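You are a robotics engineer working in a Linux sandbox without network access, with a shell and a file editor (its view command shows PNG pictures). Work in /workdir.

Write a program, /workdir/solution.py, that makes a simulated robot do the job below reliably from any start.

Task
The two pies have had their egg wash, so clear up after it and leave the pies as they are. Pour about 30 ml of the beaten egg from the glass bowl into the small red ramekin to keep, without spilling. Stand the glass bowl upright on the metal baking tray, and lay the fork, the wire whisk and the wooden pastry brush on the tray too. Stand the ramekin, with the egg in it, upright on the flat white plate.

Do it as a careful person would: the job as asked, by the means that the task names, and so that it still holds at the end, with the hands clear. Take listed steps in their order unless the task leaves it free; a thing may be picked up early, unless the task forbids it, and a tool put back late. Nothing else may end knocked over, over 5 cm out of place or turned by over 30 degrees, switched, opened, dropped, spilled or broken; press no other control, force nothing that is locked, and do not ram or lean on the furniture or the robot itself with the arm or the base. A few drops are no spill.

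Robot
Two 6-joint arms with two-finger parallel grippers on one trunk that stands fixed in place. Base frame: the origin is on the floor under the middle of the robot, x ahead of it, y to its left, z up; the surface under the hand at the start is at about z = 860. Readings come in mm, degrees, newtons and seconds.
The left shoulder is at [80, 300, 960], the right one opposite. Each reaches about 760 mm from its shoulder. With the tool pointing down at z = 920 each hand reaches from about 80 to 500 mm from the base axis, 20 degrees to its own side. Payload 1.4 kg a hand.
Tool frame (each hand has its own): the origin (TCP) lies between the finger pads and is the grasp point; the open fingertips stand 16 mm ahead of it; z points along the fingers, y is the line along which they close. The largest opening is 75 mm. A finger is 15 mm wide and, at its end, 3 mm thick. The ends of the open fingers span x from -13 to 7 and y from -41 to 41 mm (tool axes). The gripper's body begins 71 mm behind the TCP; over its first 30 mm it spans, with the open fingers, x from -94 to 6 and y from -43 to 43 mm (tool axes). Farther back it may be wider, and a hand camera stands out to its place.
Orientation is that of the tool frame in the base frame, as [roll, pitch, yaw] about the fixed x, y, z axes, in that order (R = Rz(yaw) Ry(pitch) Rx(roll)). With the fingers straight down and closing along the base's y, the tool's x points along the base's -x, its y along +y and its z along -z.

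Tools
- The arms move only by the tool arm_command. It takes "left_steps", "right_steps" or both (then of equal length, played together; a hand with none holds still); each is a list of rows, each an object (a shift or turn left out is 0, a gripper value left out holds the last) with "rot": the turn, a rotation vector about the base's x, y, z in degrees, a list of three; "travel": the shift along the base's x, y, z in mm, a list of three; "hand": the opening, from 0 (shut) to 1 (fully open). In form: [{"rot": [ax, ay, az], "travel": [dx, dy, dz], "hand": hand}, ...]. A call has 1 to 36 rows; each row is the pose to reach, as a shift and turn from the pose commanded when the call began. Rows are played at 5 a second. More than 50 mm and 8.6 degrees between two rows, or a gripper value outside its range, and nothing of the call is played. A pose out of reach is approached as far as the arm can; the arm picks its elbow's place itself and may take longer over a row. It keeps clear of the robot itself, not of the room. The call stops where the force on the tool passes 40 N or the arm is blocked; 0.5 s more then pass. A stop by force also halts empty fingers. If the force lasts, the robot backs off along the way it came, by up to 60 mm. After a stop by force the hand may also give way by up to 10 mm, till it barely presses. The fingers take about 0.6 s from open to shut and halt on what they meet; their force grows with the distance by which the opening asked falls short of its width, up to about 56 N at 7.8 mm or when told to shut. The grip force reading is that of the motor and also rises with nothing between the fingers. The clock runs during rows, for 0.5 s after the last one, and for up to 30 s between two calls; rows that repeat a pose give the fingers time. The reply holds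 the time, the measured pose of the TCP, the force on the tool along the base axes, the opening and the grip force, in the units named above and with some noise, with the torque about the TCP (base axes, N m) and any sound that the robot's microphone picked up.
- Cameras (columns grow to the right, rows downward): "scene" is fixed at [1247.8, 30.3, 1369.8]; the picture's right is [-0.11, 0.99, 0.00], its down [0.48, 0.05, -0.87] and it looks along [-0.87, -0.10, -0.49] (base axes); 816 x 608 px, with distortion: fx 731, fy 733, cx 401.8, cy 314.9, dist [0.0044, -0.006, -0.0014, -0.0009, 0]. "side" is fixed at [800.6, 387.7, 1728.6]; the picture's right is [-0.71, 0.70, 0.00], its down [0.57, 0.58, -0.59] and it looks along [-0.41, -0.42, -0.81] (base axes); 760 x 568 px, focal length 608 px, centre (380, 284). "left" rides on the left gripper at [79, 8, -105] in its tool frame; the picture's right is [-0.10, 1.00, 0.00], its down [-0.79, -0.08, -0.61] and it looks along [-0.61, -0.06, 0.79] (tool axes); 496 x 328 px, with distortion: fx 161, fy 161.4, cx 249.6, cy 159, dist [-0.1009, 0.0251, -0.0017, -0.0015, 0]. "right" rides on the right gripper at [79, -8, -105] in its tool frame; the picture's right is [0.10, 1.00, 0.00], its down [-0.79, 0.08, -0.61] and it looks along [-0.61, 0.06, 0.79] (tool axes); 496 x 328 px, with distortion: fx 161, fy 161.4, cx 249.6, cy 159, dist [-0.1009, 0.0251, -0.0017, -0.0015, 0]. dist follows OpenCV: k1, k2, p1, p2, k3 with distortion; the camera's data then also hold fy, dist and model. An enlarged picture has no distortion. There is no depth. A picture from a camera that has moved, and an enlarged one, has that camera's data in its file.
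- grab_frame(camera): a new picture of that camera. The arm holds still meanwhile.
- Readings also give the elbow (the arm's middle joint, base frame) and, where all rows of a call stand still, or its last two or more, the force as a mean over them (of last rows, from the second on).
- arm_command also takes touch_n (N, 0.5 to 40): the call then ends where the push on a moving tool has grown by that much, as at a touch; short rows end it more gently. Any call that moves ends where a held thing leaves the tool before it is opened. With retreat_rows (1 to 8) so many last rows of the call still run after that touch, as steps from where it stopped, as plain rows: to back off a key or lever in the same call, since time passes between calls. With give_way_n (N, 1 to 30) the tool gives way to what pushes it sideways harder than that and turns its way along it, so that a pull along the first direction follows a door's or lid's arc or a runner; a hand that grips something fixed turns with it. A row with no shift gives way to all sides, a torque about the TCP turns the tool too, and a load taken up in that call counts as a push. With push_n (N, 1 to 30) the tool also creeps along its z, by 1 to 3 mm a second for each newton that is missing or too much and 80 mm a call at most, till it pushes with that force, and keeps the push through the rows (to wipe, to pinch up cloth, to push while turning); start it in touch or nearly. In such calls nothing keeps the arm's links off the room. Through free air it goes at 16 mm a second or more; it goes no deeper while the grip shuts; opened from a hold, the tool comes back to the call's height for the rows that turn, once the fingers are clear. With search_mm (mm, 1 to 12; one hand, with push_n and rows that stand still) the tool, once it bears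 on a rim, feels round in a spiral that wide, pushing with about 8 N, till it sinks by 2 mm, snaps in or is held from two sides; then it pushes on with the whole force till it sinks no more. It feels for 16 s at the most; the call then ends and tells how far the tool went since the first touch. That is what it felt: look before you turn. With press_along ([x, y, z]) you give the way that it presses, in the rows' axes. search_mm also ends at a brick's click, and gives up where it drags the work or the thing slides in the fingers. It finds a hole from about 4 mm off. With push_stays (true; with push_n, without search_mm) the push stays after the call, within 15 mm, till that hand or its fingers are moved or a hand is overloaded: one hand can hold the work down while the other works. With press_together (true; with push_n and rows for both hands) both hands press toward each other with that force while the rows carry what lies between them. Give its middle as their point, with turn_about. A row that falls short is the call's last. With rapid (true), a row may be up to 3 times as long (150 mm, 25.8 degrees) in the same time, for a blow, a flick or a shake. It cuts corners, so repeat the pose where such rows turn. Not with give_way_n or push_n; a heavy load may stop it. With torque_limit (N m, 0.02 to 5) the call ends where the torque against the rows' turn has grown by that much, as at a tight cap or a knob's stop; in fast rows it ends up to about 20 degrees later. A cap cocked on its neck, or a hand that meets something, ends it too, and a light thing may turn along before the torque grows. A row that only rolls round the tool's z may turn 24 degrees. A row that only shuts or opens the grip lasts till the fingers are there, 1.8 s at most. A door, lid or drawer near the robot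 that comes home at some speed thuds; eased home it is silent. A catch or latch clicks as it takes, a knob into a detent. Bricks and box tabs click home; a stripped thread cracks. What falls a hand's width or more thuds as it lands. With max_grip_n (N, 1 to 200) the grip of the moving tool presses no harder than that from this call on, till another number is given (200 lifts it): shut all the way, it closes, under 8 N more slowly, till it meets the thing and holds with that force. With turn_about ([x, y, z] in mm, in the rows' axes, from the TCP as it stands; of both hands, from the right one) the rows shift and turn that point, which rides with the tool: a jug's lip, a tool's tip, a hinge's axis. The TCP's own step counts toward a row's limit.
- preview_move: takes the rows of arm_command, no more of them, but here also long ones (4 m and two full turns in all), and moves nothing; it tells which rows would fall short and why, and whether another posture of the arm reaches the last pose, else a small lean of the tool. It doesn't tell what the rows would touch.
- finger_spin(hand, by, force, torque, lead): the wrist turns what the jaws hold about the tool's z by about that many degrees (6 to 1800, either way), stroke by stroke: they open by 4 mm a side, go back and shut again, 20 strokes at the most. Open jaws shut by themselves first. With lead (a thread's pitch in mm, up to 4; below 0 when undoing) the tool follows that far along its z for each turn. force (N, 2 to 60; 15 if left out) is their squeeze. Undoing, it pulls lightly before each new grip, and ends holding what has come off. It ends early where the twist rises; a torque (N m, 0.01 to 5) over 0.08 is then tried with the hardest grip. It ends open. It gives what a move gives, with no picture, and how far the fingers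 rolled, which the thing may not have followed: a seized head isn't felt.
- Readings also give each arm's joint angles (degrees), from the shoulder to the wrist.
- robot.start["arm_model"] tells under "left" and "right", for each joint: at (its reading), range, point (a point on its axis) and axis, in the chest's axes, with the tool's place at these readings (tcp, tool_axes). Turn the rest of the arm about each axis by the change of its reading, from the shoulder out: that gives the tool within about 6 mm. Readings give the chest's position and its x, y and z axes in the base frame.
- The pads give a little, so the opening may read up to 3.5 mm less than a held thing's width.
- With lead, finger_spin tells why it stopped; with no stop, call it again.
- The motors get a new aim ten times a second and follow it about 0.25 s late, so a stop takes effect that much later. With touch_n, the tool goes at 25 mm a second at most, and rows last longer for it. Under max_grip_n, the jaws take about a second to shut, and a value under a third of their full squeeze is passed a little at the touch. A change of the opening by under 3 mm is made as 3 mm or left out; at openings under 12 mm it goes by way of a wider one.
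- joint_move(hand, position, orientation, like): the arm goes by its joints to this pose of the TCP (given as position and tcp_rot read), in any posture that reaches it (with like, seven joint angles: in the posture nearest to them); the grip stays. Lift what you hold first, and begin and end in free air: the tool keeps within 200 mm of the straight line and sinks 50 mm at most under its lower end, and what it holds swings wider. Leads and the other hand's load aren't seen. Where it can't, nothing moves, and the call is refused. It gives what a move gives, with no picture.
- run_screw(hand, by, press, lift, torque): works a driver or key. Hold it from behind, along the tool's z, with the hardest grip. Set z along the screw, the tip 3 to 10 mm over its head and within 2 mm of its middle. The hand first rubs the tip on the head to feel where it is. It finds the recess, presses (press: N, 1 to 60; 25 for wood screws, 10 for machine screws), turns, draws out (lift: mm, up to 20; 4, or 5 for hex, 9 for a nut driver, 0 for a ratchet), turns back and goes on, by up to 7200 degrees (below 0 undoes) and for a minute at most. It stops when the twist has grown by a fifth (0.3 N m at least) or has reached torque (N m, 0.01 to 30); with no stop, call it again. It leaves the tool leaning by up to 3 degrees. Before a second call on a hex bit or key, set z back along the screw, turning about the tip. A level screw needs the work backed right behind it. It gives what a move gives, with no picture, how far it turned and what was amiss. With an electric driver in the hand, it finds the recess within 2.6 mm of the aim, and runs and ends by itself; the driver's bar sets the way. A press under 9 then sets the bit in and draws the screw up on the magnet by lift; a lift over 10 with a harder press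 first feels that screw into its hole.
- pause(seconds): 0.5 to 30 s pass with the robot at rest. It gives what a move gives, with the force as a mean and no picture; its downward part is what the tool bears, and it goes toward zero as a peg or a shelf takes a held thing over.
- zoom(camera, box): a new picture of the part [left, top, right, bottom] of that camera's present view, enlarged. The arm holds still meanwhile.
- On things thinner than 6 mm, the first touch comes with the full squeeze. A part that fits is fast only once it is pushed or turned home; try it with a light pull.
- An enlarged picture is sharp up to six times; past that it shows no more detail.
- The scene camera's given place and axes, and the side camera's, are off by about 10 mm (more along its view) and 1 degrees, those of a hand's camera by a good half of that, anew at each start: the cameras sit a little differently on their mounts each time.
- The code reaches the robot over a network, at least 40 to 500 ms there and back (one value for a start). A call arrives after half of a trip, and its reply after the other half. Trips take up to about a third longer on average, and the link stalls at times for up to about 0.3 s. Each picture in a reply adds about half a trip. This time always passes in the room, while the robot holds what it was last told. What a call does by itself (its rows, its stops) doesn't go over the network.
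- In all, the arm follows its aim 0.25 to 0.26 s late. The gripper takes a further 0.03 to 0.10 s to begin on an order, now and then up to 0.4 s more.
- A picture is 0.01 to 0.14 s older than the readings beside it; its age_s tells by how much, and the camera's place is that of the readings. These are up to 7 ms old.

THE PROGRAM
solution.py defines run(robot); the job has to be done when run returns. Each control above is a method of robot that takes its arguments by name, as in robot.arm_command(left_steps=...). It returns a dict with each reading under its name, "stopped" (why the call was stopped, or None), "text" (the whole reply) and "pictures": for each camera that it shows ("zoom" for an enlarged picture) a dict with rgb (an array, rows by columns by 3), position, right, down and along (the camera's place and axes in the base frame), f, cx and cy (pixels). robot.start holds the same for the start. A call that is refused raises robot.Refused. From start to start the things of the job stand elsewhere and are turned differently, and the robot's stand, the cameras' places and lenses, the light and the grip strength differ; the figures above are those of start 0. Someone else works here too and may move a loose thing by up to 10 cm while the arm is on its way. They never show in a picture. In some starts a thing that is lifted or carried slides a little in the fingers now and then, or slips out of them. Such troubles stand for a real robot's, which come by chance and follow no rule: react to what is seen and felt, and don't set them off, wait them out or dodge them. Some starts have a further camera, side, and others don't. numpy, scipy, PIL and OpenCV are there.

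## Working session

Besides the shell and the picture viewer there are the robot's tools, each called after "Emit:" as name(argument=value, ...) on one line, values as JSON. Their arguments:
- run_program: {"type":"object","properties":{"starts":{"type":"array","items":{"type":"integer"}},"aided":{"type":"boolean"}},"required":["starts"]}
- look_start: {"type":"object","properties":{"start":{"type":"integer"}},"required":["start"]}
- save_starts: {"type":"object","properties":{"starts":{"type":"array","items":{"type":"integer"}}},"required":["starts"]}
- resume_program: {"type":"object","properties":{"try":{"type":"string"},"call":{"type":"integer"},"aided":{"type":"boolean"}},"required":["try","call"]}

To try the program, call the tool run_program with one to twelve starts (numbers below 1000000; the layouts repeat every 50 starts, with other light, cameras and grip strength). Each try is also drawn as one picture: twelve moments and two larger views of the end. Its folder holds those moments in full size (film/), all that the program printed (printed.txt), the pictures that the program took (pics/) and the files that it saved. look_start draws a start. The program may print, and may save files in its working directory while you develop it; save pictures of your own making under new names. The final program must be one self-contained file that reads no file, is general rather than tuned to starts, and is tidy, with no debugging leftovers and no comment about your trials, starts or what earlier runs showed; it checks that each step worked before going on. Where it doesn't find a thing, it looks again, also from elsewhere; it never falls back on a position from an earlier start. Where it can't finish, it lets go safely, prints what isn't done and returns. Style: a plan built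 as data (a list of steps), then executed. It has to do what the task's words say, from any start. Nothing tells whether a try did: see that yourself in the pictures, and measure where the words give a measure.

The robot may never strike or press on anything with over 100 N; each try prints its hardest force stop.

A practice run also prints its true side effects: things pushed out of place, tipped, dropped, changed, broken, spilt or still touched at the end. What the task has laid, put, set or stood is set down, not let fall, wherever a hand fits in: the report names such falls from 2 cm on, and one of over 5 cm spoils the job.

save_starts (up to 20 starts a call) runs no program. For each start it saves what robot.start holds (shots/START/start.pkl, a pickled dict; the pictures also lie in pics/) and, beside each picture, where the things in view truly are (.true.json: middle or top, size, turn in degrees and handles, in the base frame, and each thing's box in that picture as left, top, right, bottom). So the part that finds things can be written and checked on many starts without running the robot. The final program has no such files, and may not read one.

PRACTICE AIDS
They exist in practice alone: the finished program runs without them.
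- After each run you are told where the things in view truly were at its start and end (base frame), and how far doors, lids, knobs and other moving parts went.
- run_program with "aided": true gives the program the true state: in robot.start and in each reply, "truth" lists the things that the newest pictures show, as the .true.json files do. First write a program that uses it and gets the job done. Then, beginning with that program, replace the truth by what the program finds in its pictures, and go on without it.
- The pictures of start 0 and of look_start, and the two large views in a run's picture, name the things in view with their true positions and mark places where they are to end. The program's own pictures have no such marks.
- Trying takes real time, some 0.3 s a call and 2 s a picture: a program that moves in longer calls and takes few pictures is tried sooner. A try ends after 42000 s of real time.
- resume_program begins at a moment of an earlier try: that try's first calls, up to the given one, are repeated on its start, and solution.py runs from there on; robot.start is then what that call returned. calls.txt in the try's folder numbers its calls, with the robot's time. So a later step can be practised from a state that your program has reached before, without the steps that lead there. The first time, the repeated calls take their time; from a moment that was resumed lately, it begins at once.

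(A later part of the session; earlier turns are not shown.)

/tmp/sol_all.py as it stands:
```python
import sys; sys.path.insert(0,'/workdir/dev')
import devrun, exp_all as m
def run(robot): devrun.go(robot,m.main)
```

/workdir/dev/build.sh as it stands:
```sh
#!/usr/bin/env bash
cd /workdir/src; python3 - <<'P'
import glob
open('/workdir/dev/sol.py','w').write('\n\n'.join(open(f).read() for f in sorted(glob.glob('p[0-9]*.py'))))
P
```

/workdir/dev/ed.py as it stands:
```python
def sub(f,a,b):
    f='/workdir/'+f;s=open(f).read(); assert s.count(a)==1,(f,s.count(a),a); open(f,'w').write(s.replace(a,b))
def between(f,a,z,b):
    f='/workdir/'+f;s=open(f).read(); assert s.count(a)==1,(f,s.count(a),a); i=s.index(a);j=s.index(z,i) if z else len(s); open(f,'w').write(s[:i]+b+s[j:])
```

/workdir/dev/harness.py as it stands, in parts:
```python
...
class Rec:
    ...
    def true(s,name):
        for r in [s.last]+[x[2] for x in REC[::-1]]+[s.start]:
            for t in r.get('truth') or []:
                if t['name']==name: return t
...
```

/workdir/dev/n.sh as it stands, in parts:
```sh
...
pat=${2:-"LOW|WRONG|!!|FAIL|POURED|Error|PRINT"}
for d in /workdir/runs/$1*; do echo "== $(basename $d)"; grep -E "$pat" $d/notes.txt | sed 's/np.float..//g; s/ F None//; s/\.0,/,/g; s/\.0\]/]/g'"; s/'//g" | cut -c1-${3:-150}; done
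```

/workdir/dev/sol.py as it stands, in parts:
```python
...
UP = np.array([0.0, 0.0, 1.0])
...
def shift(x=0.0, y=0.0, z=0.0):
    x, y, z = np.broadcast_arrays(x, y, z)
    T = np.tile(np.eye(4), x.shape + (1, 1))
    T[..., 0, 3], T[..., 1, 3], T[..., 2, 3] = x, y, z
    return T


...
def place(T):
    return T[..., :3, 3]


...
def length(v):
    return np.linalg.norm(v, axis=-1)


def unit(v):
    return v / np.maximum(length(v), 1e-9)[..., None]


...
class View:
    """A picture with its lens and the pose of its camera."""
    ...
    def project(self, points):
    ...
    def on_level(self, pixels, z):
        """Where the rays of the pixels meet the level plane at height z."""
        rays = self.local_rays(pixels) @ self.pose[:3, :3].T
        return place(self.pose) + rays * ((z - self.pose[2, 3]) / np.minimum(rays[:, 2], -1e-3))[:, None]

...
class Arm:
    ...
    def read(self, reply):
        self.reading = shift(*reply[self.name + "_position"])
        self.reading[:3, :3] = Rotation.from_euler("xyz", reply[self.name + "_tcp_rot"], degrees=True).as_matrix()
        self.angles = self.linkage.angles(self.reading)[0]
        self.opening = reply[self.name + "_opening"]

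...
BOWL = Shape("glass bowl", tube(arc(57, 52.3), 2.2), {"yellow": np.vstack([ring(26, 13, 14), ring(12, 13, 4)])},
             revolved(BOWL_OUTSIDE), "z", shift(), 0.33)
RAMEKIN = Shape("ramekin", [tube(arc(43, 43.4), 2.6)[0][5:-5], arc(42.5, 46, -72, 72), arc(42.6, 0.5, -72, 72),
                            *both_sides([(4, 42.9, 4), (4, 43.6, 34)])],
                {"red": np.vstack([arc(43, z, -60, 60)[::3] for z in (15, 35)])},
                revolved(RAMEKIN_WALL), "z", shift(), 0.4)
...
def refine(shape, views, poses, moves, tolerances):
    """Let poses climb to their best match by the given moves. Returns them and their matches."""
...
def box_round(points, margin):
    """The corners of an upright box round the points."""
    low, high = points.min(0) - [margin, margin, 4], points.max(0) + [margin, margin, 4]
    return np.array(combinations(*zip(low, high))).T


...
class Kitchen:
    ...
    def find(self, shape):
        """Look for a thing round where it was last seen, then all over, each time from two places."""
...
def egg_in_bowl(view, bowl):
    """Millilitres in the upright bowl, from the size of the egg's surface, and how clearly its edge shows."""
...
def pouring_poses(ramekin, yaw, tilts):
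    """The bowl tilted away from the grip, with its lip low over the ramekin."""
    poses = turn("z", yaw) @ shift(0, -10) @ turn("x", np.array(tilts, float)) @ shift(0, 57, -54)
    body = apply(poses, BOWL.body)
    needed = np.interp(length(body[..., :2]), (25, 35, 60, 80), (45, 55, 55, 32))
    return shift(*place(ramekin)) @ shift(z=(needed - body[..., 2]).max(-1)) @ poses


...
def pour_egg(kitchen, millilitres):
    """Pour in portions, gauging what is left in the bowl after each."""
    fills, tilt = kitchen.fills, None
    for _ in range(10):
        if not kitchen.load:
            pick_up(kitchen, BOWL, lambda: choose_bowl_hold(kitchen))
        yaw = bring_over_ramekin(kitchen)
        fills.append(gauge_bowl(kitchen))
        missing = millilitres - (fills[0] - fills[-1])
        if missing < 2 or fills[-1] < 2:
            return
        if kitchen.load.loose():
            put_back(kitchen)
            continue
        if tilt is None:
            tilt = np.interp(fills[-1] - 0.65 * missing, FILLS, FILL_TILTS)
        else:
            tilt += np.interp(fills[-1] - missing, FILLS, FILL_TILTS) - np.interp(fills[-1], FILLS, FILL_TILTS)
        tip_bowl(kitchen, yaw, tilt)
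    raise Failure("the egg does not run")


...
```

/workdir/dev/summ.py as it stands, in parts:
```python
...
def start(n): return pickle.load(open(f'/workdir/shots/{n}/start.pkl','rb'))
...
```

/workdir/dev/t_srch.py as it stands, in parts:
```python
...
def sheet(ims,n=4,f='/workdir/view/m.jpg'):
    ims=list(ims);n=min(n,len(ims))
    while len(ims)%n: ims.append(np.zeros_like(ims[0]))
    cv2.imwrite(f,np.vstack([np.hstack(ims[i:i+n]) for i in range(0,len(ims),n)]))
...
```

View /workdir/runs/022_start121/film.png

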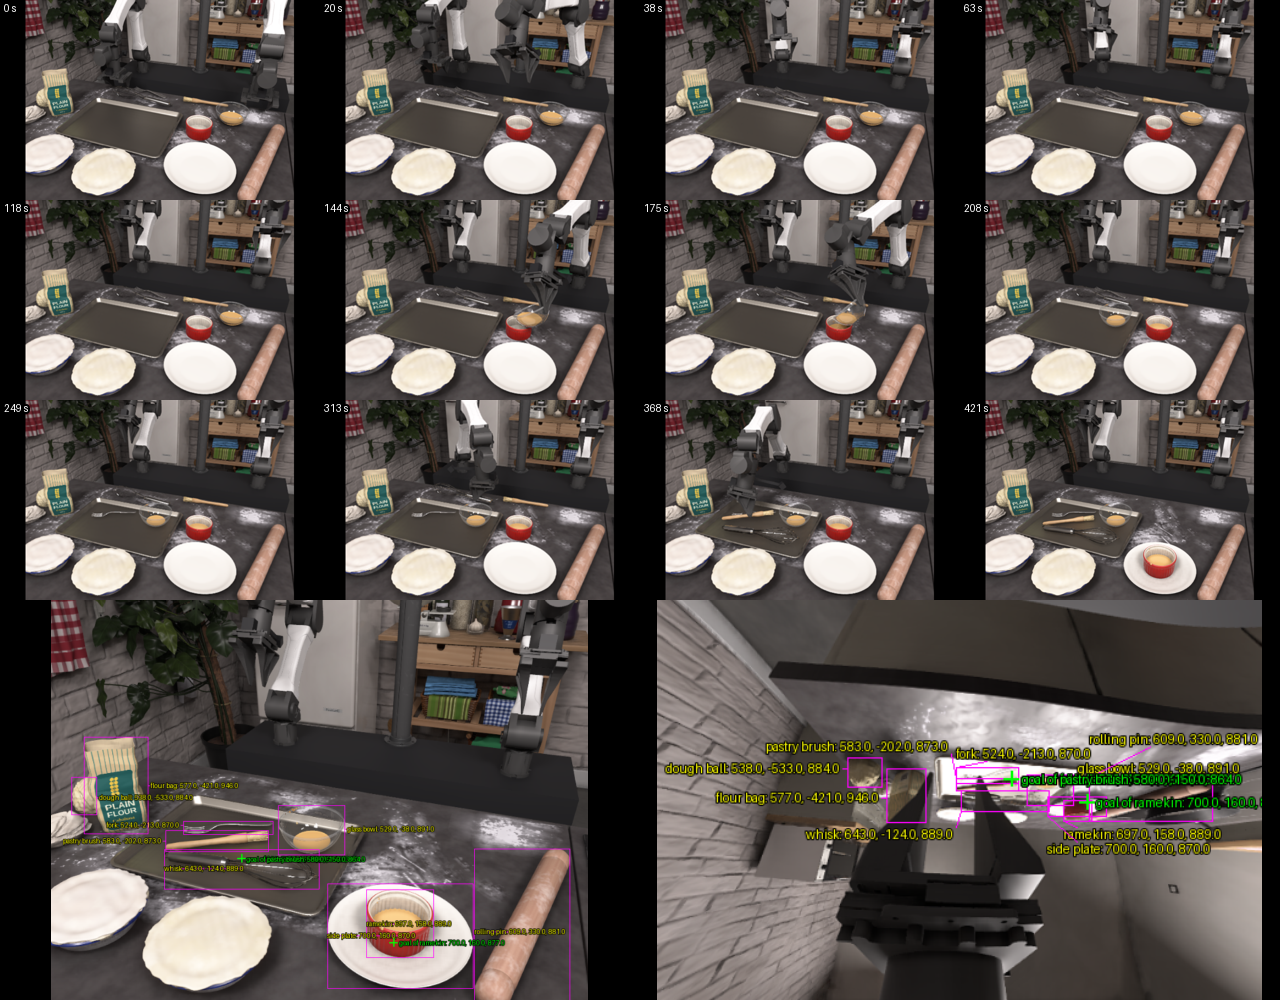

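```bash
cd /workdir && sed -n 74,114p runs/022_start121/calls.txt | cut -c1-90; grep -n -i -E "stop|left the|reach" runs/022_start121/calls.txt | cut -c1-260; cat runs/022_start121/pics/$(ls runs/022_start121/pics | grep zoom.json | sed -n 30p) | tr -d ' \n' | cut -c1-500
```

```text
74 130.1 s arm_command
75 132.1 s arm_command
76 132.2 s zoom
77 136.2 s arm_command
78 136.3 s zoom
79 137.8 s arm_command
80 137.9 s zoom
81 138.3 s zoom
82 142.0 s arm_command
83 143.0 s arm_command
84 143.9 s arm_command
85 144.0 s zoom
86 150.0 s arm_command
87 153.5 s pause
88 158.1 s arm_command
89 159.6 s pause
90 159.7 s zoom
91 161.8 s arm_command
92 161.8 s zoom
93 162.2 s zoom
94 166.2 s arm_command
95 167.2 s arm_command
96 168.2 s arm_command
97 169.1 s arm_command
98 169.2 s zoom
99 175.1 s arm_command
100 178.7 s pause
101 183.7 s arm_command
102 185.2 s pause
103 185.3 s zoom
104 187.5 s arm_command
105 188.5 s arm_command
106 189.5 s arm_command
107 189.5 s zoom
108 189.9 s zoom
109 190.1 s zoom
110 190.6 s zoom
111 195.3 s arm_command
112 195.4 s zoom
113 196.1 s zoom
114 198.6 s arm_command
{"position":[1210.3,241.6,1363.4],"right":[-0.366,0.9306,0.0],"down":[0.4417,0.1737,-0.8802],"along":[-0.8191,-0.3222,-0.4746],"f":3170.6,"cx":-312.2,"cy":120.4,"age_s":0.029}
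```

```bash
cd /workdir && cat > dev/t_final.py <<'E'
"""measure the poured amount and show the end of unaided tries from their own pictures"""
import json,re
from bench import *
from PIL import Image
def view(d,n):
    f=glob.glob(f'{d}/pics/{n:03d}_zoom.json')[0];p=json.load(open(f));p['rgb']=np.array(Image.open(f[:-4]+'png').convert('RGB'));return View(p)
def gauge(v):
    c=v.on_level([v.size/2],935)[0];P=shift(*c)@shift(z=-27);ray=unit(c-place(v.pose));rt=unit(np.cross(ray,UP));up=np.cross(rt,ray)
    moves=np.array([[*rt,0,0,0],[*up,0,0,0],[*(12*ray),0,0,0],[0,0,0,1,0,0],[0,0,0,0,1,0]])
    seeds=np.array([shift(*(a*ray+b*up))@P for a in (-40,0,40) for b in (-6,-3,0,3,6)])
    T,m=refine(BOWL,[v],seeds,moves,[2,1,.5]);return egg_in_bowl(v,T[m.argmax()])[0]
ims=[]
for d in sorted(g for r in sys.argv[1:] for g in glob.glob('/workdir/runs/'+r+'*')):
    s='.'+''.join(l.split()[3][0] for l in open(d+'/calls.txt') if l[0].isdigit())
    pours=[m.start() for m in re.finditer('pap',s)]
    a=s.rfind('zz',0,pours[0])+1;b=s.find('azz',pours[-1])+2
    A,B=gauge(view(d,a)),gauge(view(d,b))
    print(d[-12:],'%.1f -> %.1f = %.1f ml in %d portions'%(A,B,A-B,len(pours)),open(d+'/printed.txt').read().replace('\n',' '))
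    last=sorted(glob.glob(d+'/film/*.png'))[-1];im=cv2.imread(last);p=json.load(open(d+'/pics/000_scene.json'));p['rgb']=im;v=View(p)
    px=v.project(box_round(np.array([[440,-380,860],[830,300,910]]),0));lo=np.maximum(px.min(0),0).astype(int);hi=np.minimum(px.max(0),v.size).astype(int)
    t=cv2.resize(im[lo[1]:hi[1],lo[0]:hi[0]],(440,200),interpolation=cv2.INTER_AREA);r=cv2.resize(view(d,len(s)-1).rgb[...,::-1],(268,200),interpolation=cv2.INTER_AREA)[:,34:234]
    t=np.hstack([t,r]);cv2.putText(t,d.split('start')[-1],(4,18),0,.6,(0,255,255),2);ims.append(t)
sheet(ims,2)
E
python3 dev/t_final.py 022
```

```text
Traceback (most recent call last):
  File "/workdir/dev/t_final.py", line 17, in <module>
    A,B=gauge(view(d,a)),gauge(view(d,b))
              ~~~~^^^^^
  File "/workdir/dev/t_final.py", line 6, in view
    f=glob.glob(f'{d}/pics/{n:03d}_zoom.json')[0];p=json.load(open(f));p['rgb']=np.array(Image.open(f[:-4]+'png').convert('RGB'));return View(p)
      ~~~~~~~~~~~~~~~~~~~~~~~~~~~~~~~~~~~~~~~~^^^
IndexError: list index out of range
```

View /workdir/view/m.jpg

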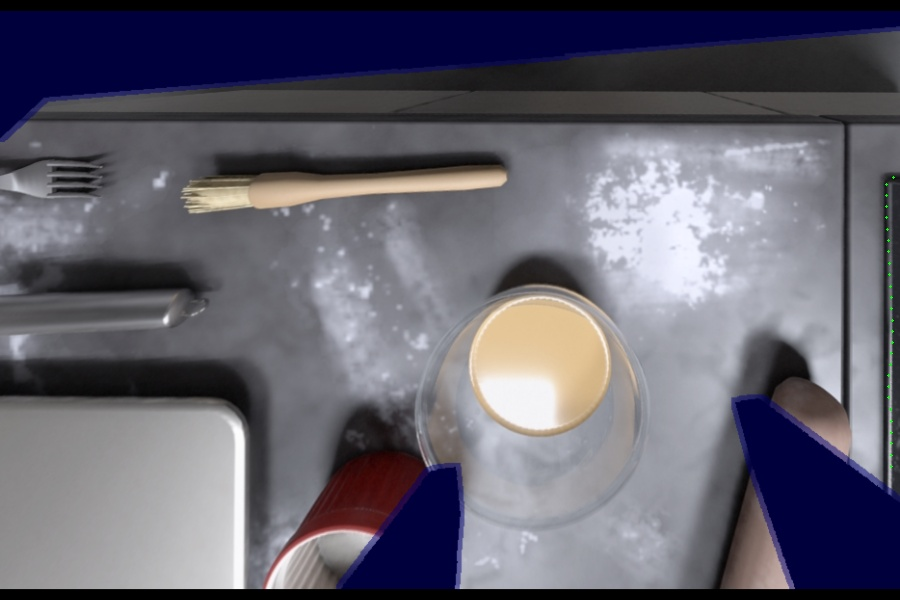

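```bash
cd /workdir && ls runs/022_start121/pics | grep png | sed 's/.png//' | tr '\n' ' ' | cut -c1-1500; echo; grep -E "zoom|grab" runs/022_start121/calls.txt | awk '{printf "%s ", $1}'; head -3 runs/022_start121/calls.txt
```

```text
000_left 000_right 000_scene 000_side 005_left 007_left 009_left 012_left 014_left 017_left 019_left 022_left 024_left 027_left 030_right 033_right 035_right 038_right 040_right 043_right 045_right 048_right 050_right 053_right 055_zoom 056_zoom 057_zoom 058_zoom 059_scene 061_zoom 062_zoom 063_zoom 064_zoom 065_zoom 066_zoom 070_zoom 071_zoom 072_zoom 073_zoom 074_zoom 075_zoom 080_zoom 082_zoom 089_zoom 092_zoom 094_zoom 095_zoom 100_zoom 106_zoom 109_zoom 110_zoom 115_zoom 122_zoom 126_zoom 127_zoom 128_zoom 129_zoom 132_zoom 133_zoom 141_zoom 142_zoom 143_zoom 147_zoom 148_zoom 150_zoom 151_zoom 158_zoom 166_zoom 167_zoom 168_zoom 171_zoom 172_zoom 174_zoom 175_zoom 188_zoom 189_zoom 190_zoom 191_zoom 192_zoom 193_zoom 194_zoom 196_zoom 197_zoom 198_zoom 199_zoom 200_zoom 201_zoom 202_zoom 203_zoom 204_zoom 206_zoom 207_zoom 208_zoom 209_zoom 213_zoom 214_zoom 216_zoom 217_zoom 229_zoom 237_zoom 238_zoom 239_zoom 242_zoom 243_zoom 246_zoom 247_zoom 256_zoom 264_zoom 265_zoom 266_zoom 269_zoom 272_zoom 278_zoom 281_zoom 282_zoom 290_zoom 291_zoom 292_zoom 293_zoom 294_zoom 295_zoom 296_zoom 297_zoom 298_zoom 299_zoom 300_zoom 301_zoom 302_zoom 

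4 6 8 10 12 14 16 18 20 22 25 27 29 31 33 35 37 39 41 43 45 46 47 48 49 51 52 53 54 55 56 59 60 61 62 63 64 68 70 76 78 80 81 85 90 92 93 98 103 107 108 109 110 112 113 120 121 122 125 126 128 129 135 142 143 144 147 148 150 151 162 163 164 165 166 167 168 170 171 172 173 174 175 176 177 178 180 181 182 183 186 187 189 190 201 208 209 210 213 214 216 217 226 233 234 235 238 240 246 249 250 257 258 259 260 261 262 263 264 265 266 267 268 269 1 2.2 s arm_command
2 4.4 s arm_command
3 6.0 s arm_command
```

```bash
cd /workdir && python3 - <<'E'
import sys; sys.path.insert(0,'/workdir/dev')
from ed import *
sub('dev/t_final.py',"f=glob.glob(f'{d}/pics/{n:03d}_zoom.json')[0];","f=[g for g in sorted(glob.glob(d+'/pics/*.json')) if '/000_' not in g and 'true' not in g][s[:n].count('z')+s[:n].count('g')];")
E
python3 dev/t_final.py 022
```

```text
022_start121 54.3 -> 32.4 = 21.9 ml in 2 portions Trouble: the right hand was stopped on its way. 
022_start122 79.2 -> 21.7 = 57.4 ml in 2 portions 
022_start123 47.6 -> 15.8 = 31.8 ml in 2 portions 
022_start127 50.3 -> 18.7 = 31.6 ml in 2 portions 
022_start129 51.4 -> 21.4 = 30.0 ml in 2 portions 
022_start130 59.9 -> 25.5 = 34.4 ml in 2 portions 
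022_start131 55.7 -> 24.1 = 31.6 ml in 2 portions 
022_start132 56.8 -> 24.3 = 32.5 ml in 2 portions 
022_start133 48.0 -> 17.4 = 30.6 ml in 2 portions 
022_start134 43.8 -> 23.9 = 19.9 ml in 2 portions 
```

View /workdir/view/m.jpg

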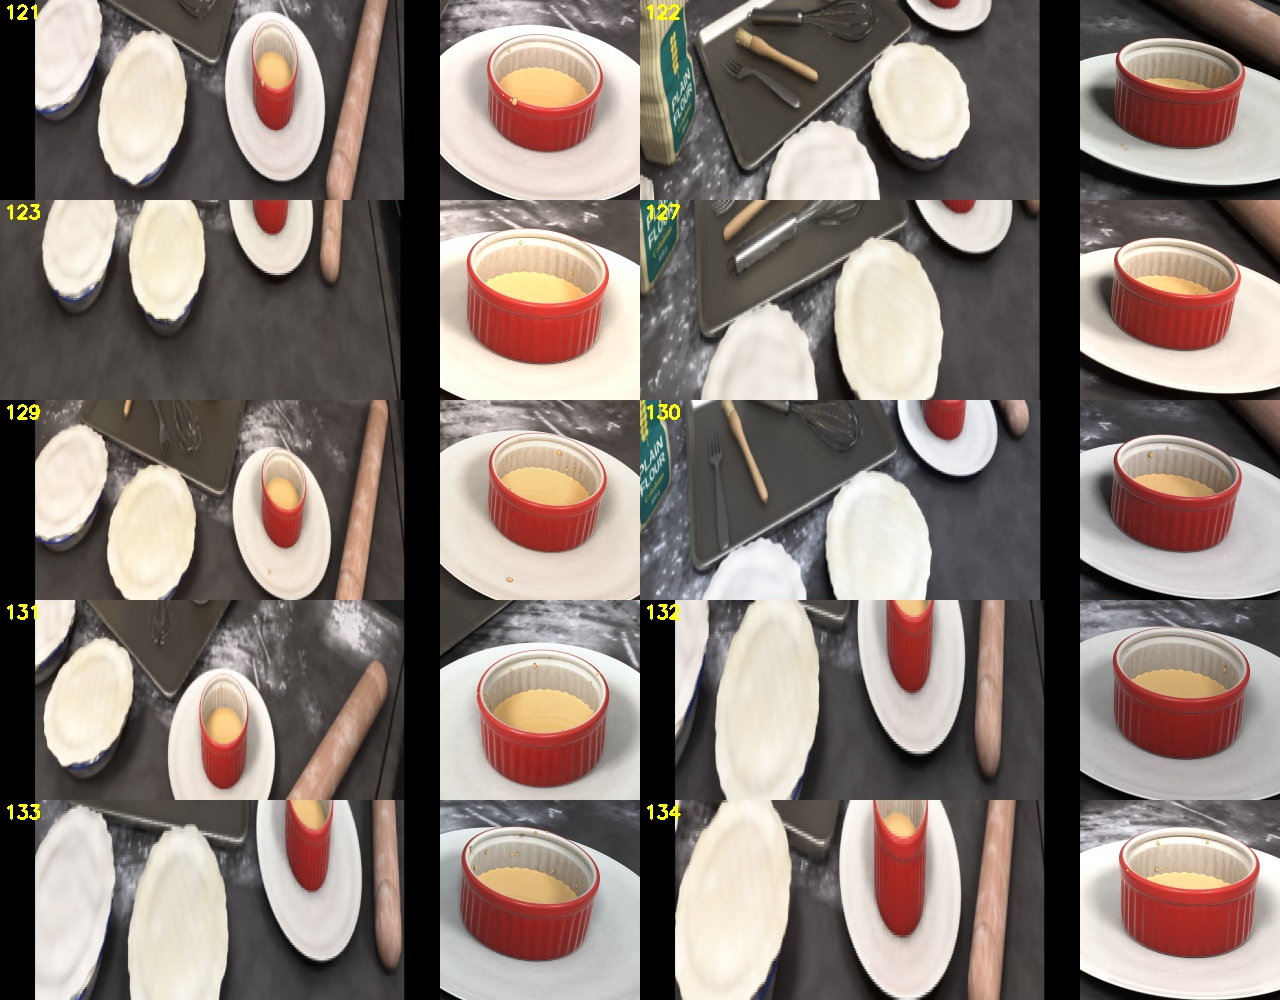

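```bash
cd /workdir && python3 - <<'E'
import sys; sys.path.insert(0,'/workdir/dev')
from ed import *
f='dev/t_final.py'
sub(f,"c=v.on_level([v.size/2],935)[0]","c=v.on_level([v.size/2],pouring_poses(shift(z=860),0,0)[2,3]+37-3)[0]")
sub(f,"[*(12*ray),0,0,0],","")
sub(f,"for a in (-40,0,40)","for a in (0,)")
sub(f,"im=cv2.imread(last);","im=cv2.resize(cv2.imread(last),cv2.imread(d+'/pics/000_scene.png').shape[1::-1]);")
E
python3 dev/t_final.py 022; python3 -c "
import cv2,glob
print(cv2.imread(sorted(glob.glob('/workdir/runs/022_start121/film/*'))[-1]).shape)"
```

```text
022_start121 67.1 -> 26.5 = 40.6 ml in 2 portions Trouble: the right hand was stopped on its way. 
022_start122 46.1 -> 19.4 = 26.6 ml in 2 portions 
022_start123 51.1 -> 16.7 = 34.4 ml in 2 portions 
022_start127 45.9 -> 16.9 = 29.0 ml in 2 portions 
022_start129 34.5 -> 14.1 = 20.4 ml in 2 portions 
022_start130 54.8 -> 23.9 = 30.9 ml in 2 portions 
022_start131 48.9 -> 22.0 = 26.9 ml in 2 portions 
022_start132 52.5 -> 24.8 = 27.8 ml in 2 portions 
022_start133 51.8 -> 18.7 = 33.1 ml in 2 portions 
022_start134 39.3 -> 19.4 = 19.9 ml in 2 portions 
(400, 640, 3)
```

View /workdir/view/m.jpg

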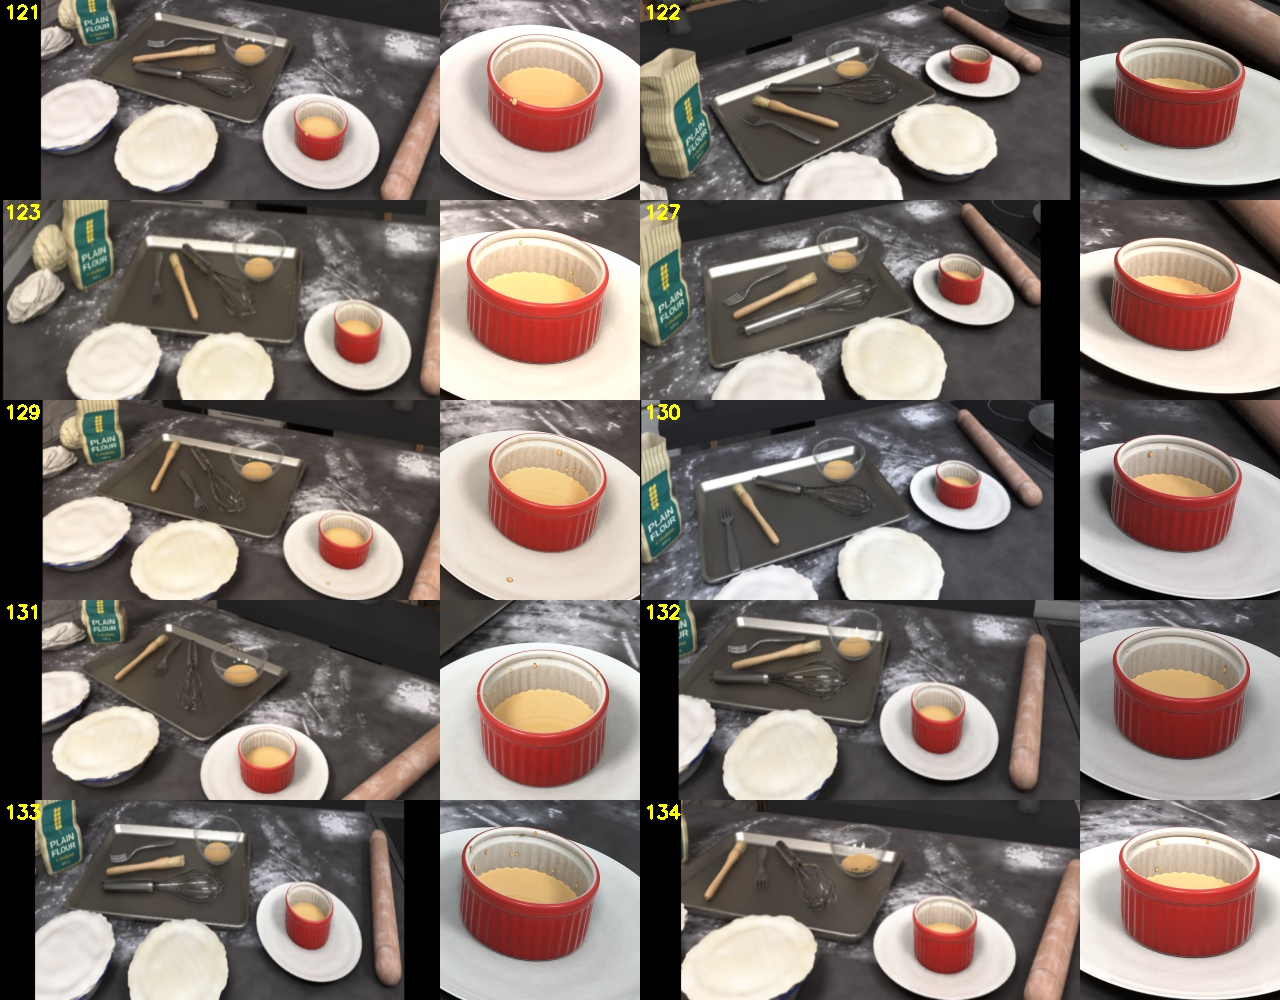

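```bash
cd /workdir && python3 - <<'E'
import sys; sys.path.insert(0,'/workdir/dev')
from ed import *
f='dev/t_final.py'
sub(f,"c=v.on_level([v.size/2],pouring_poses(shift(z=860),0,0)[2,3]+37-3)[0]","c=place(v.pose)+unit(v.on_level([v.size/2],935)[0]-place(v.pose))*length(RAM+[15,44,55]-place(v.pose))")
sub(f,"    A,B=gauge","""    n=int(d.split('start')[-1])%50;RAM=np.array(KNOWN.get(n,[0,0,0]),float)
    for g in glob.glob(f'/workdir/shots/{n if n!=37 else 87}/pics/*.true.json'):
        for t in json.load(open(g)):
            if t['name']=='ramekin': RAM=np.array(t['centre'])
    G+=[cv2.resize(view(d,i).rgb[...,::-1],(320,238),interpolation=cv2.INTER_AREA) for i in (a,b)];cv2.putText(G[-2],d[-3:],(4,18),0,.6,(0,255,255),2)
    A,B=gauge""")
sub(f,"ims=[]\n","ims=[];G=[];KNOWN={}\n")
sub(f,"sheet(ims,2)","sheet(ims,2);sheet(G,4,'/workdir/view/g.jpg')")
E
python3 dev/t_final.py 022
```

```text
Traceback (most recent call last):
  File "/workdir/dev/t_final.py", line 20, in <module>
    if t['name']=='ramekin': RAM=np.array(t['centre'])
       ~^^^^^^^^
TypeError: string indices must be integers, not 'str'
```

View /workdir/view/g.jpg

```text
The path /workdir/view/g.jpg does not exist. Please provide a valid path.
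```

```bash
cd /workdir && sed -i "s/for t in json.load(open(g)):/for t in json.load(open(g))['things']:/" dev/t_final.py && python3 dev/t_final.py 022
```

```text
022_start121 60.1 -> 23.1 = 37.0 ml in 2 portions Trouble: the right hand was stopped on its way. 
022_start122 50.4 -> 21.4 = 29.0 ml in 2 portions 
022_start123 49.0 -> 16.4 = 32.6 ml in 2 portions 
022_start127 47.1 -> 17.6 = 29.6 ml in 2 portions 
022_start129 42.7 -> 17.6 = 25.1 ml in 2 portions 
022_start130 58.4 -> 25.9 = 32.5 ml in 2 portions 
022_start131 51.3 -> 22.8 = 28.5 ml in 2 portions 
022_start132 55.5 -> 24.7 = 30.8 ml in 2 portions 
022_start133 53.9 -> 19.4 = 34.5 ml in 2 portions 
022_start134 51.0 -> 25.1 = 25.9 ml in 2 portions 
```

View /workdir/view/g.jpg

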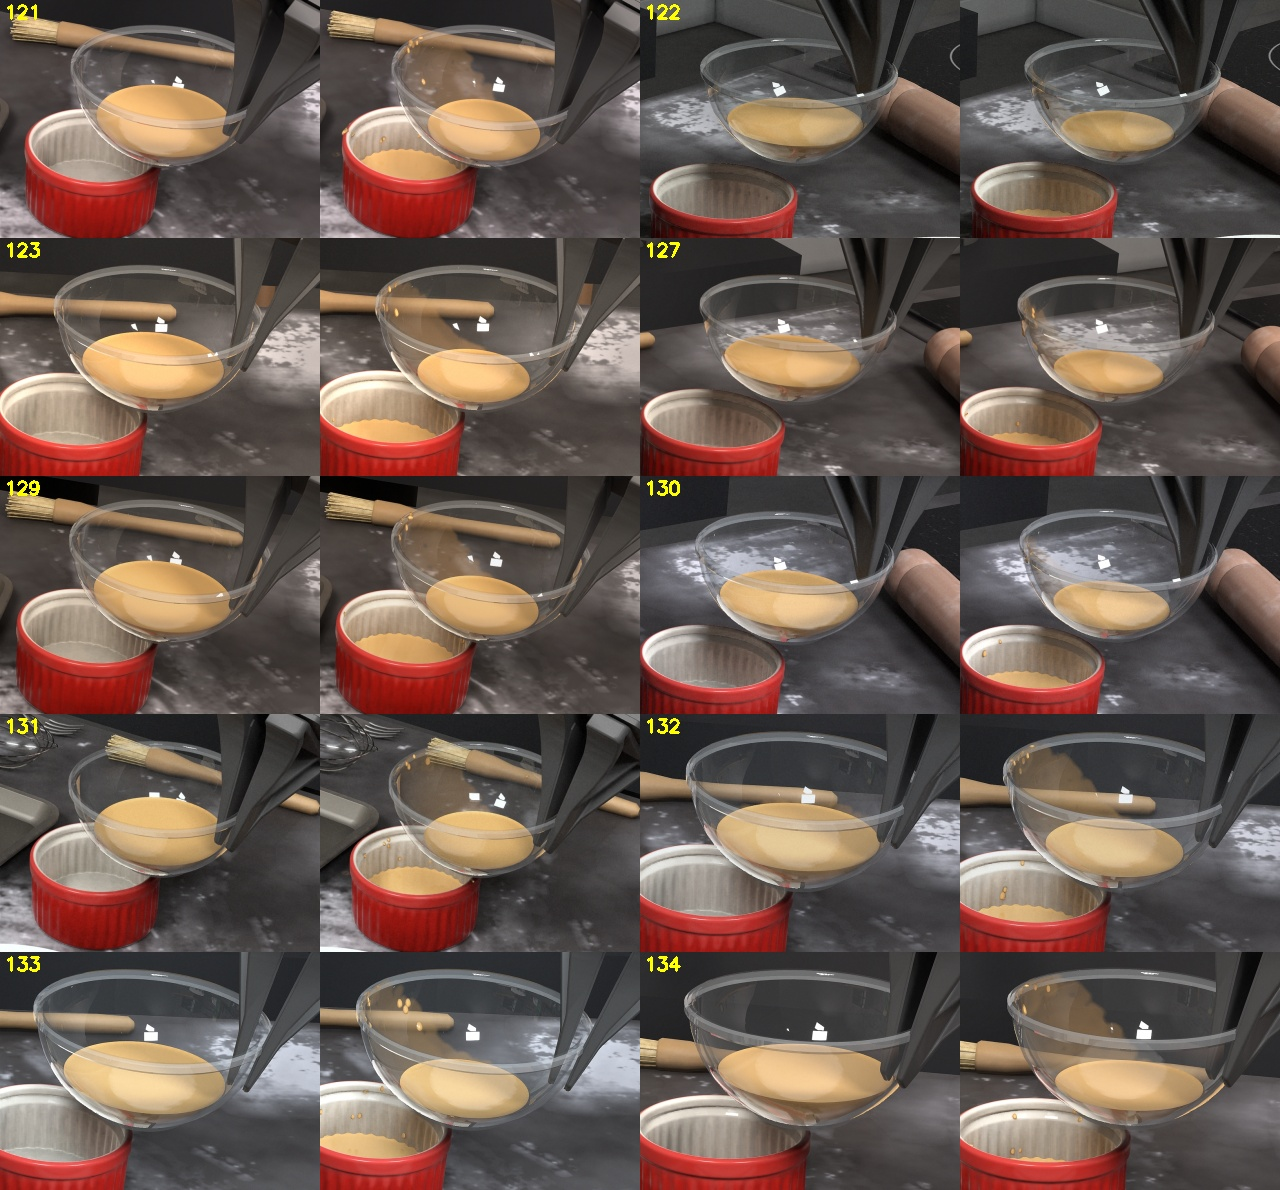

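```bash
cd /workdir && python3 - <<'E'
import sys; sys.path.insert(0,'/workdir/dev')
from ed import *
f='dev/t_final.py'
sub(f,"    G+=[cv2","""    v=view(d,a-1);ray=unit(v.on_level([v.size/2],883)[0]-place(v.pose));rt=unit(np.cross(ray,UP));up=np.cross(rt,ray);D=length(RAM-place(v.pose));ds=np.arange(-50,51,5)
    seeds=np.array([shift(*(place(v.pose)+ray*(D+e)-23*UP)) for e in ds]);T,m=refine(RAMEKIN,[v],seeds,np.array([[*rt,0,0,0],[*up,0,0,0]]),[3,1.5,.7,.4])
    RAM=place(T[m.argmax()])+23*UP
    G+=[cv2""")
sub(f,"r=cv2.resize(view(d,len(s)-1)","r=cv2.resize(view(d,s.rfind('z'))")
E
python3 dev/t_final.py 020 | cut -c1-50; grep POURED runs/020*/notes.txt | sed 's/.*start//; s/\/notes.*POURED//'; python3 dev/t_final.py 022 | cut -c1-50;  sed 's/RAM+\[15,44,55\]/RAM+[39,115,80]/' dev/t_final.py > dev/t_final2.py; python3 dev/t_final2.py 018 019 | cut -c1-40
```

```text
/020_start18 50.5 -> 18.1 = 32.4 ml in 2 portions 
/020_start24 46.8 -> 16.2 = 30.6 ml in 2 portions 
/020_start25 57.5 -> 26.4 = 31.1 ml in 3 portions 
/020_start26 52.0 -> 21.1 = 30.8 ml in 2 portions 
/020_start28 51.4 -> 17.7 = 33.7 ml in 2 portions 
/020_start40 60.9 -> 28.8 = 32.1 ml in 2 portions 
/020_start43 52.8 -> 19.7 = 33.1 ml in 2 portions 
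/020_start44 49.3 -> 16.9 = 32.4 ml in 2 portions 
18 [48.3 30.9 17.4] 30.8
24 [49.3 30.4 18.7] 30.6
25 [52.7 32.4 27.  22.6] 30.1
26 [52.1 35.6 20.4] 31.7
28 [48. 30. 17.] 31.0
40 [57.4 39.5 27. ] 30.5
43 [49.5 32.3 18.4] 31.1
44 [47.5 30.5 16.4] 31.1
022_start121 63.4 -> 25.1 = 38.3 ml in 2 portions 
022_start122 53.4 -> 22.4 = 31.0 ml in 2 portions 
022_start123 47.0 -> 15.8 = 31.3 ml in 2 portions 
022_start127 54.1 -> 20.1 = 34.0 ml in 2 portions 
022_start129 50.6 -> 21.1 = 29.5 ml in 2 portions 
022_start130 56.2 -> 25.1 = 31.2 ml in 2 portions 
022_start131 53.5 -> 23.7 = 29.8 ml in 2 portions 
022_start132 68.1 -> 31.7 = 36.5 ml in 2 portions 
022_start133 50.3 -> 18.4 = 31.9 ml in 2 portions 
022_start134 54.8 -> 27.4 = 27.4 ml in 2 portions 
s/018_start2 51.7 -> 20.3 = 31.4 ml in 2
/019_start14 57.3 -> 29.8 = 27.6 ml in 2
/019_start17 60.5 -> 29.6 = 30.9 ml in 2
/019_start18 45.6 -> 19.5 = 26.1 ml in 2
/019_start25 55.3 -> 26.8 = 28.5 ml in 2
s/019_start9 45.8 -> 17.0 = 28.8 ml in 2
```

```bash
cd /workdir && cp solution.py final_v1.py && sed 's/exp_all/exp_spill/' /tmp/sol_all.py > solution.py
```

```text
(no output)
```

Emit:
run_program(starts=[121,132,134], aided=true)

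```text
start 121: the program ran to its end; ended at 205 s after 113 calls; force stops 0; side effects: spilled 31 ml or g; something was spilt; picture: runs/023_start121/film.png
truly, at the start (base frame, mm): glass bowl middle [421.0, 217.0, 887.0], turned 90.0 degrees; ramekin middle [530.0, 120.0, 883.0], turned 90.0 degrees; baking sheet top [580.0, -150.0, 864.0], turned 90.0 degrees; fork middle [306.0, -153.0, 866.0], turned -101.0 degrees; whisk middle [386.0, -163.0, 887.0], turned -94.0 degrees; pastry brush middle [321.0, 101.0, 869.0], turned -87.0 degrees; side plate middle [700.0, 160.0, 870.0], turned 90.0 degrees; flour bag middle [577.0, -421.0, 946.0], turned 134.0 degrees; rolling pin middle [609.0, 330.0, 881.0], turned -15.0 degrees; baking tray middle [580.0, -150.0, 869.0], turned 90.0 degrees; dough ball middle [538.0, -533.0, 884.0]; pastry trimmings middle [662.0, -506.0, 876.0]
truly, at the end (base frame, mm): glass bowl middle [421.0, 215.0, 887.0], turned 88.0 degrees; ramekin middle [530.0, 120.0, 883.0], turned 90.0 degrees; baking sheet top [580.0, -150.0, 864.0], turned 90.0 degrees; fork middle [306.0, -153.0, 866.0], turned -101.0 degrees; whisk middle [386.0, -163.0, 887.0], turned -94.0 degrees; pastry brush middle [321.0, 101.0, 869.0], turned -87.0 degrees; side plate middle [700.0, 160.0, 870.0], turned 90.0 degrees; rolling pin middle [609.0, 330.0, 881.0], turned -15.0 degrees; flour bag middle [577.0, -421.0, 946.0], turned 134.0 degrees; frying pan middle [671.0, 645.0, 903.0], turned 70.0 degrees
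fills [48.9 32.8 18. ] 30.8

start 132: the program ran to its end; ended at 212 s after 118 calls; force stops 0; side effects: spilled 29 ml or g; something was spilt; picture: runs/023_start132/film.png
truly, at the start (base frame, mm): glass bowl middle [413.0, 179.0, 887.0], turned 176.0 degrees; ramekin middle [530.0, 120.0, 883.0], turned 90.0 degrees; baking sheet top [580.0, -150.0, 864.0], turned 90.0 degrees; fork middle [320.0, -135.0, 866.0], turned 90.0 degrees; whisk middle [386.0, -87.0, 887.0], turned -88.0 degrees; pastry brush middle [321.0, 101.0, 869.0], turned -87.0 degrees; side plate middle [700.0, 160.0, 870.0], turned 90.0 degrees; rolling pin middle [609.0, 330.0, 881.0], turned -15.0 degrees; flour bag middle [577.0, -421.0, 946.0], turned 134.0 degrees; baking tray middle [580.0, -150.0, 869.0], turned 90.0 degrees; dough ball middle [538.0, -533.0, 884.0]; pastry trimmings middle [662.0, -506.0, 876.0]; frying pan middle [671.0, 645.0, 903.0], turned 70.0 degrees; meat pie middle [820.0, -270.0, 881.0], turned 90.0 degrees
truly, at the end (base frame, mm): glass bowl middle [413.0, 179.0, 887.0], turned 171.0 degrees; ramekin middle [530.0, 120.0, 883.0], turned 90.0 degrees; baking sheet top [580.0, -150.0, 864.0], turned 90.0 degrees; fork middle [320.0, -135.0, 866.0], turned 90.0 degrees; whisk middle [386.0, -87.0, 887.0], turned -88.0 degrees; pastry brush middle [321.0, 101.0, 869.0], turned -87.0 degrees; side plate middle [700.0, 160.0, 870.0], turned 90.0 degrees; rolling pin middle [609.0, 330.0, 881.0], turned -15.0 degrees; flour bag middle [577.0, -421.0, 946.0], turned 134.0 degrees; baking tray middle [580.0, -150.0, 869.0], turned 90.0 degrees
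fills [53.5 36.  25.1] 28.3

start 134: the program ran to its end; ended at 235 s after 117 calls; force stops 0; side effects: spilled 30 ml or g; something was spilt; picture: runs/023_start134/film.png
truly, at the start (base frame, mm): glass bowl middle [421.0, 217.0, 887.0], turned 90.0 degrees; ramekin middle [530.0, 120.0, 883.0], turned 90.0 degrees; baking sheet top [580.0, -150.0, 864.0], turned 90.0 degrees; fork middle [321.0, -163.0, 866.0], turned 95.0 degrees; whisk middle [390.0, -150.0, 887.0], turned 90.0 degrees; pastry brush middle [321.0, 101.0, 869.0], turned -87.0 degrees; side plate middle [700.0, 160.0, 870.0], turned 90.0 degrees; flour bag middle [577.0, -421.0, 946.0], turned 134.0 degrees; rolling pin middle [609.0, 330.0, 881.0], turned -15.0 degrees; baking tray middle [580.0, -150.0, 869.0], turned 90.0 degrees; dough ball middle [538.0, -533.0, 884.0]; pastry trimmings middle [662.0, -506.0, 876.0]
truly, at the end (base frame, mm): glass bowl middle [421.0, 216.0, 887.0], turned 90.0 degrees; ramekin middle [530.0, 120.0, 883.0], turned 90.0 degrees; baking sheet top [580.0, -150.0, 864.0], turned 90.0 degrees; fork middle [321.0, -163.0, 866.0], turned 95.0 degrees; whisk middle [390.0, -150.0, 887.0], turned 90.0 degrees; pastry brush middle [321.0, 101.0, 869.0], turned -87.0 degrees; side plate middle [700.0, 160.0, 870.0], turned 90.0 degrees; rolling pin middle [609.0, 330.0, 881.0], turned -15.0 degrees; flour bag middle [577.0, -421.0, 946.0], turned 134.0 degrees; frying pan middle [671.0, 645.0, 903.0], turned 70.0 degrees; dough ball middle [538.0, -533.0, 884.0]
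fills [53.2 35.9 24.8] 28.4
```

```bash
cd /workdir && cp final_v1.py solution.py; grep -E "egg|check" runs/023*/notes.txt | sed 's/np.float..//g' | cut -c1-170
```

```text
runs/023_start121/notes.txt:[74]    check glass bowl open 5.2 lag [-0.6 -0.7 -1.4] F [0.1, 0.1, -4.8] lean 0 ('err', [2.0, -2.0, 0.0], 'tilt', 0, 'z', 906.0)
runs/023_start121/notes.txt:[76]    check glass bowl open 5.0 lag [-0.2  0.6  0.9] F [-7.2, -1.3, -3.8] lean 0 ('err', [1.0, 4.0, 7.0], 'tilt', 3, 'z', 971.0)
runs/023_start121/notes.txt:[81] egg ((48.860708666544994), (0.6441793))
runs/023_start121/notes.txt:[89]    check glass bowl open 4.8 lag [-0.3  0.9  2.5] F [-4.3, -2.0, -2.6] lean 0 ('err', [1.0, 2.0, 1.0], 'tilt', 3, 'z', 969.0)
runs/023_start121/notes.txt:[94] egg ((32.782755917627355), (0.760133))
runs/023_start121/notes.txt:[101]    check glass bowl open 4.5 lag [-0.1  1.   3.9] F [-5.0, -1.7, -2.7] lean 1 ('err', [3.0, 2.0, 1.0], 'tilt', 1, 'z', 970.0)
runs/023_start121/notes.txt:[106] egg ((18.0385977608633), (0.7909821))
runs/023_start121/notes.txt:[107]    check glass bowl open 4.5 lag [ 0.3 -0.9  0.2] F [5.5, 1.0, -1.1] lean 0 ('err', [2.0, -1.0, 1.0], 'tilt', 0, 'z', 907.0)
runs/023_start132/notes.txt:[78]    check glass bowl open 5.4 lag [-0.5  1.   0.2] F [-0.7, -0.8, -4.7] lean 0 ('err', [17.0, -3.0, -1.0], 'tilt', 2, 'z', 909.0)
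runs/023_start132/notes.txt:[80]    check glass bowl open 5.4 lag [-1.9 -2.1 -0.8] F [-8.0, -1.2, -6.0] lean 0 ('err', [16.0, -2.0, -0.0], 'tilt', 0, 'z', 977.0)
runs/023_start132/notes.txt:[85] egg ((53.45923244046155), (0.5982772))
runs/023_start132/notes.txt:[94]    check glass bowl open 5.3 lag [-0.7 -0.6 -0.3] F [-0.5, -0.2, -1.0] lean 0 ('err', [16.0, 2.0, 0.0], 'tilt', 1, 'z', 967.0)
runs/023_start132/notes.txt:[98] egg ((35.9646913023122), (0.69305325))
runs/023_start132/notes.txt:[107]    check glass bowl open 5.1 lag [-0.3 -0.3  0.9] F [-3.2, -0.8, -2.9] lean 0 ('err', [16.0, -1.0, -0.0], 'tilt', 0, 'z', 969.0)
runs/023_start132/notes.txt:[111] egg ((25.1423787178611), (0.7377604))
runs/023_start132/notes.txt:[112]    check glass bowl open 5.1 lag [-0.5 -0.3 -0.9] F [3.7, 0.8, -0.5] lean 0 ('err', [16.0, -3.0, 1.0], 'tilt', 0, 'z', 906.0)
runs/023_start134/notes.txt:[74]    check glass bowl open 5.3 lag [-0.8 -1.  -2.2] F [-0.6, -0.2, -5.7] lean 0 ('err', [-0.0, -4.0, 1.0], 'tilt', 0, 'z', 904.0)
runs/023_start134/notes.txt:[76]    check glass bowl open 5.3 lag [-0.7  0.6 -0.3] F [-9.7, -1.5, -6.4] lean 0 ('err', [0.0, 1.0, -1.0], 'tilt', 0, 'z', 978.0)
runs/023_start134/notes.txt:[81] egg ((53.159013122179275), (0.6020044))
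runs/023_start134/notes.txt:[90]    check glass bowl open 5.3 lag [0.5 1.2 1.8] F [-3.7, -0.6, -2.0] lean 0 ('err', [1.0, -2.0, 0.0], 'tilt', 0, 'z', 969.0)
runs/023_start134/notes.txt:[95] egg ((35.91402856213293), (0.6722795))
runs/023_start134/notes.txt:[103]    check glass bowl open 5.3 lag [0.2 1.  2.4] F [-7.2, -1.7, -4.6] lean 0 ('err', [0.0, -1.0, -0.0], 'tilt', 0, 'z', 970.0)
runs/023_start134/notes.txt:[110] egg ((24.78433350126624), (0.7386679))
runs/023_start134/notes.txt:[111]    check glass bowl open 5.3 lag [ 0.6 -0.1 -0.1] F [2.5, 1.9, -0.6] lean 0 ('err', [0.0, -3.0, 1.0], 'tilt', 1, 'z', 906.0)
```

```bash
cd /workdir && python3 - <<'E'
import sys; sys.path.insert(0,'/workdir/dev')
from ed import *
sub('src/p7_steps.py','''        if missing < 2 or fills[-1] < 2:
            return
''','''        if missing < 2 or fills[-1] < 2:
            print(f"Poured {millilitres - missing:.0f} ml of egg.")
            return
''')
E
bash dev/build.sh; cp dev/sol.py solution.py; cp solution.py final_v2.py; diff final_v1.py solution.py
```

```text
1666a1667
>             print(f"Poured {millilitres - missing:.0f} ml of egg.")
```

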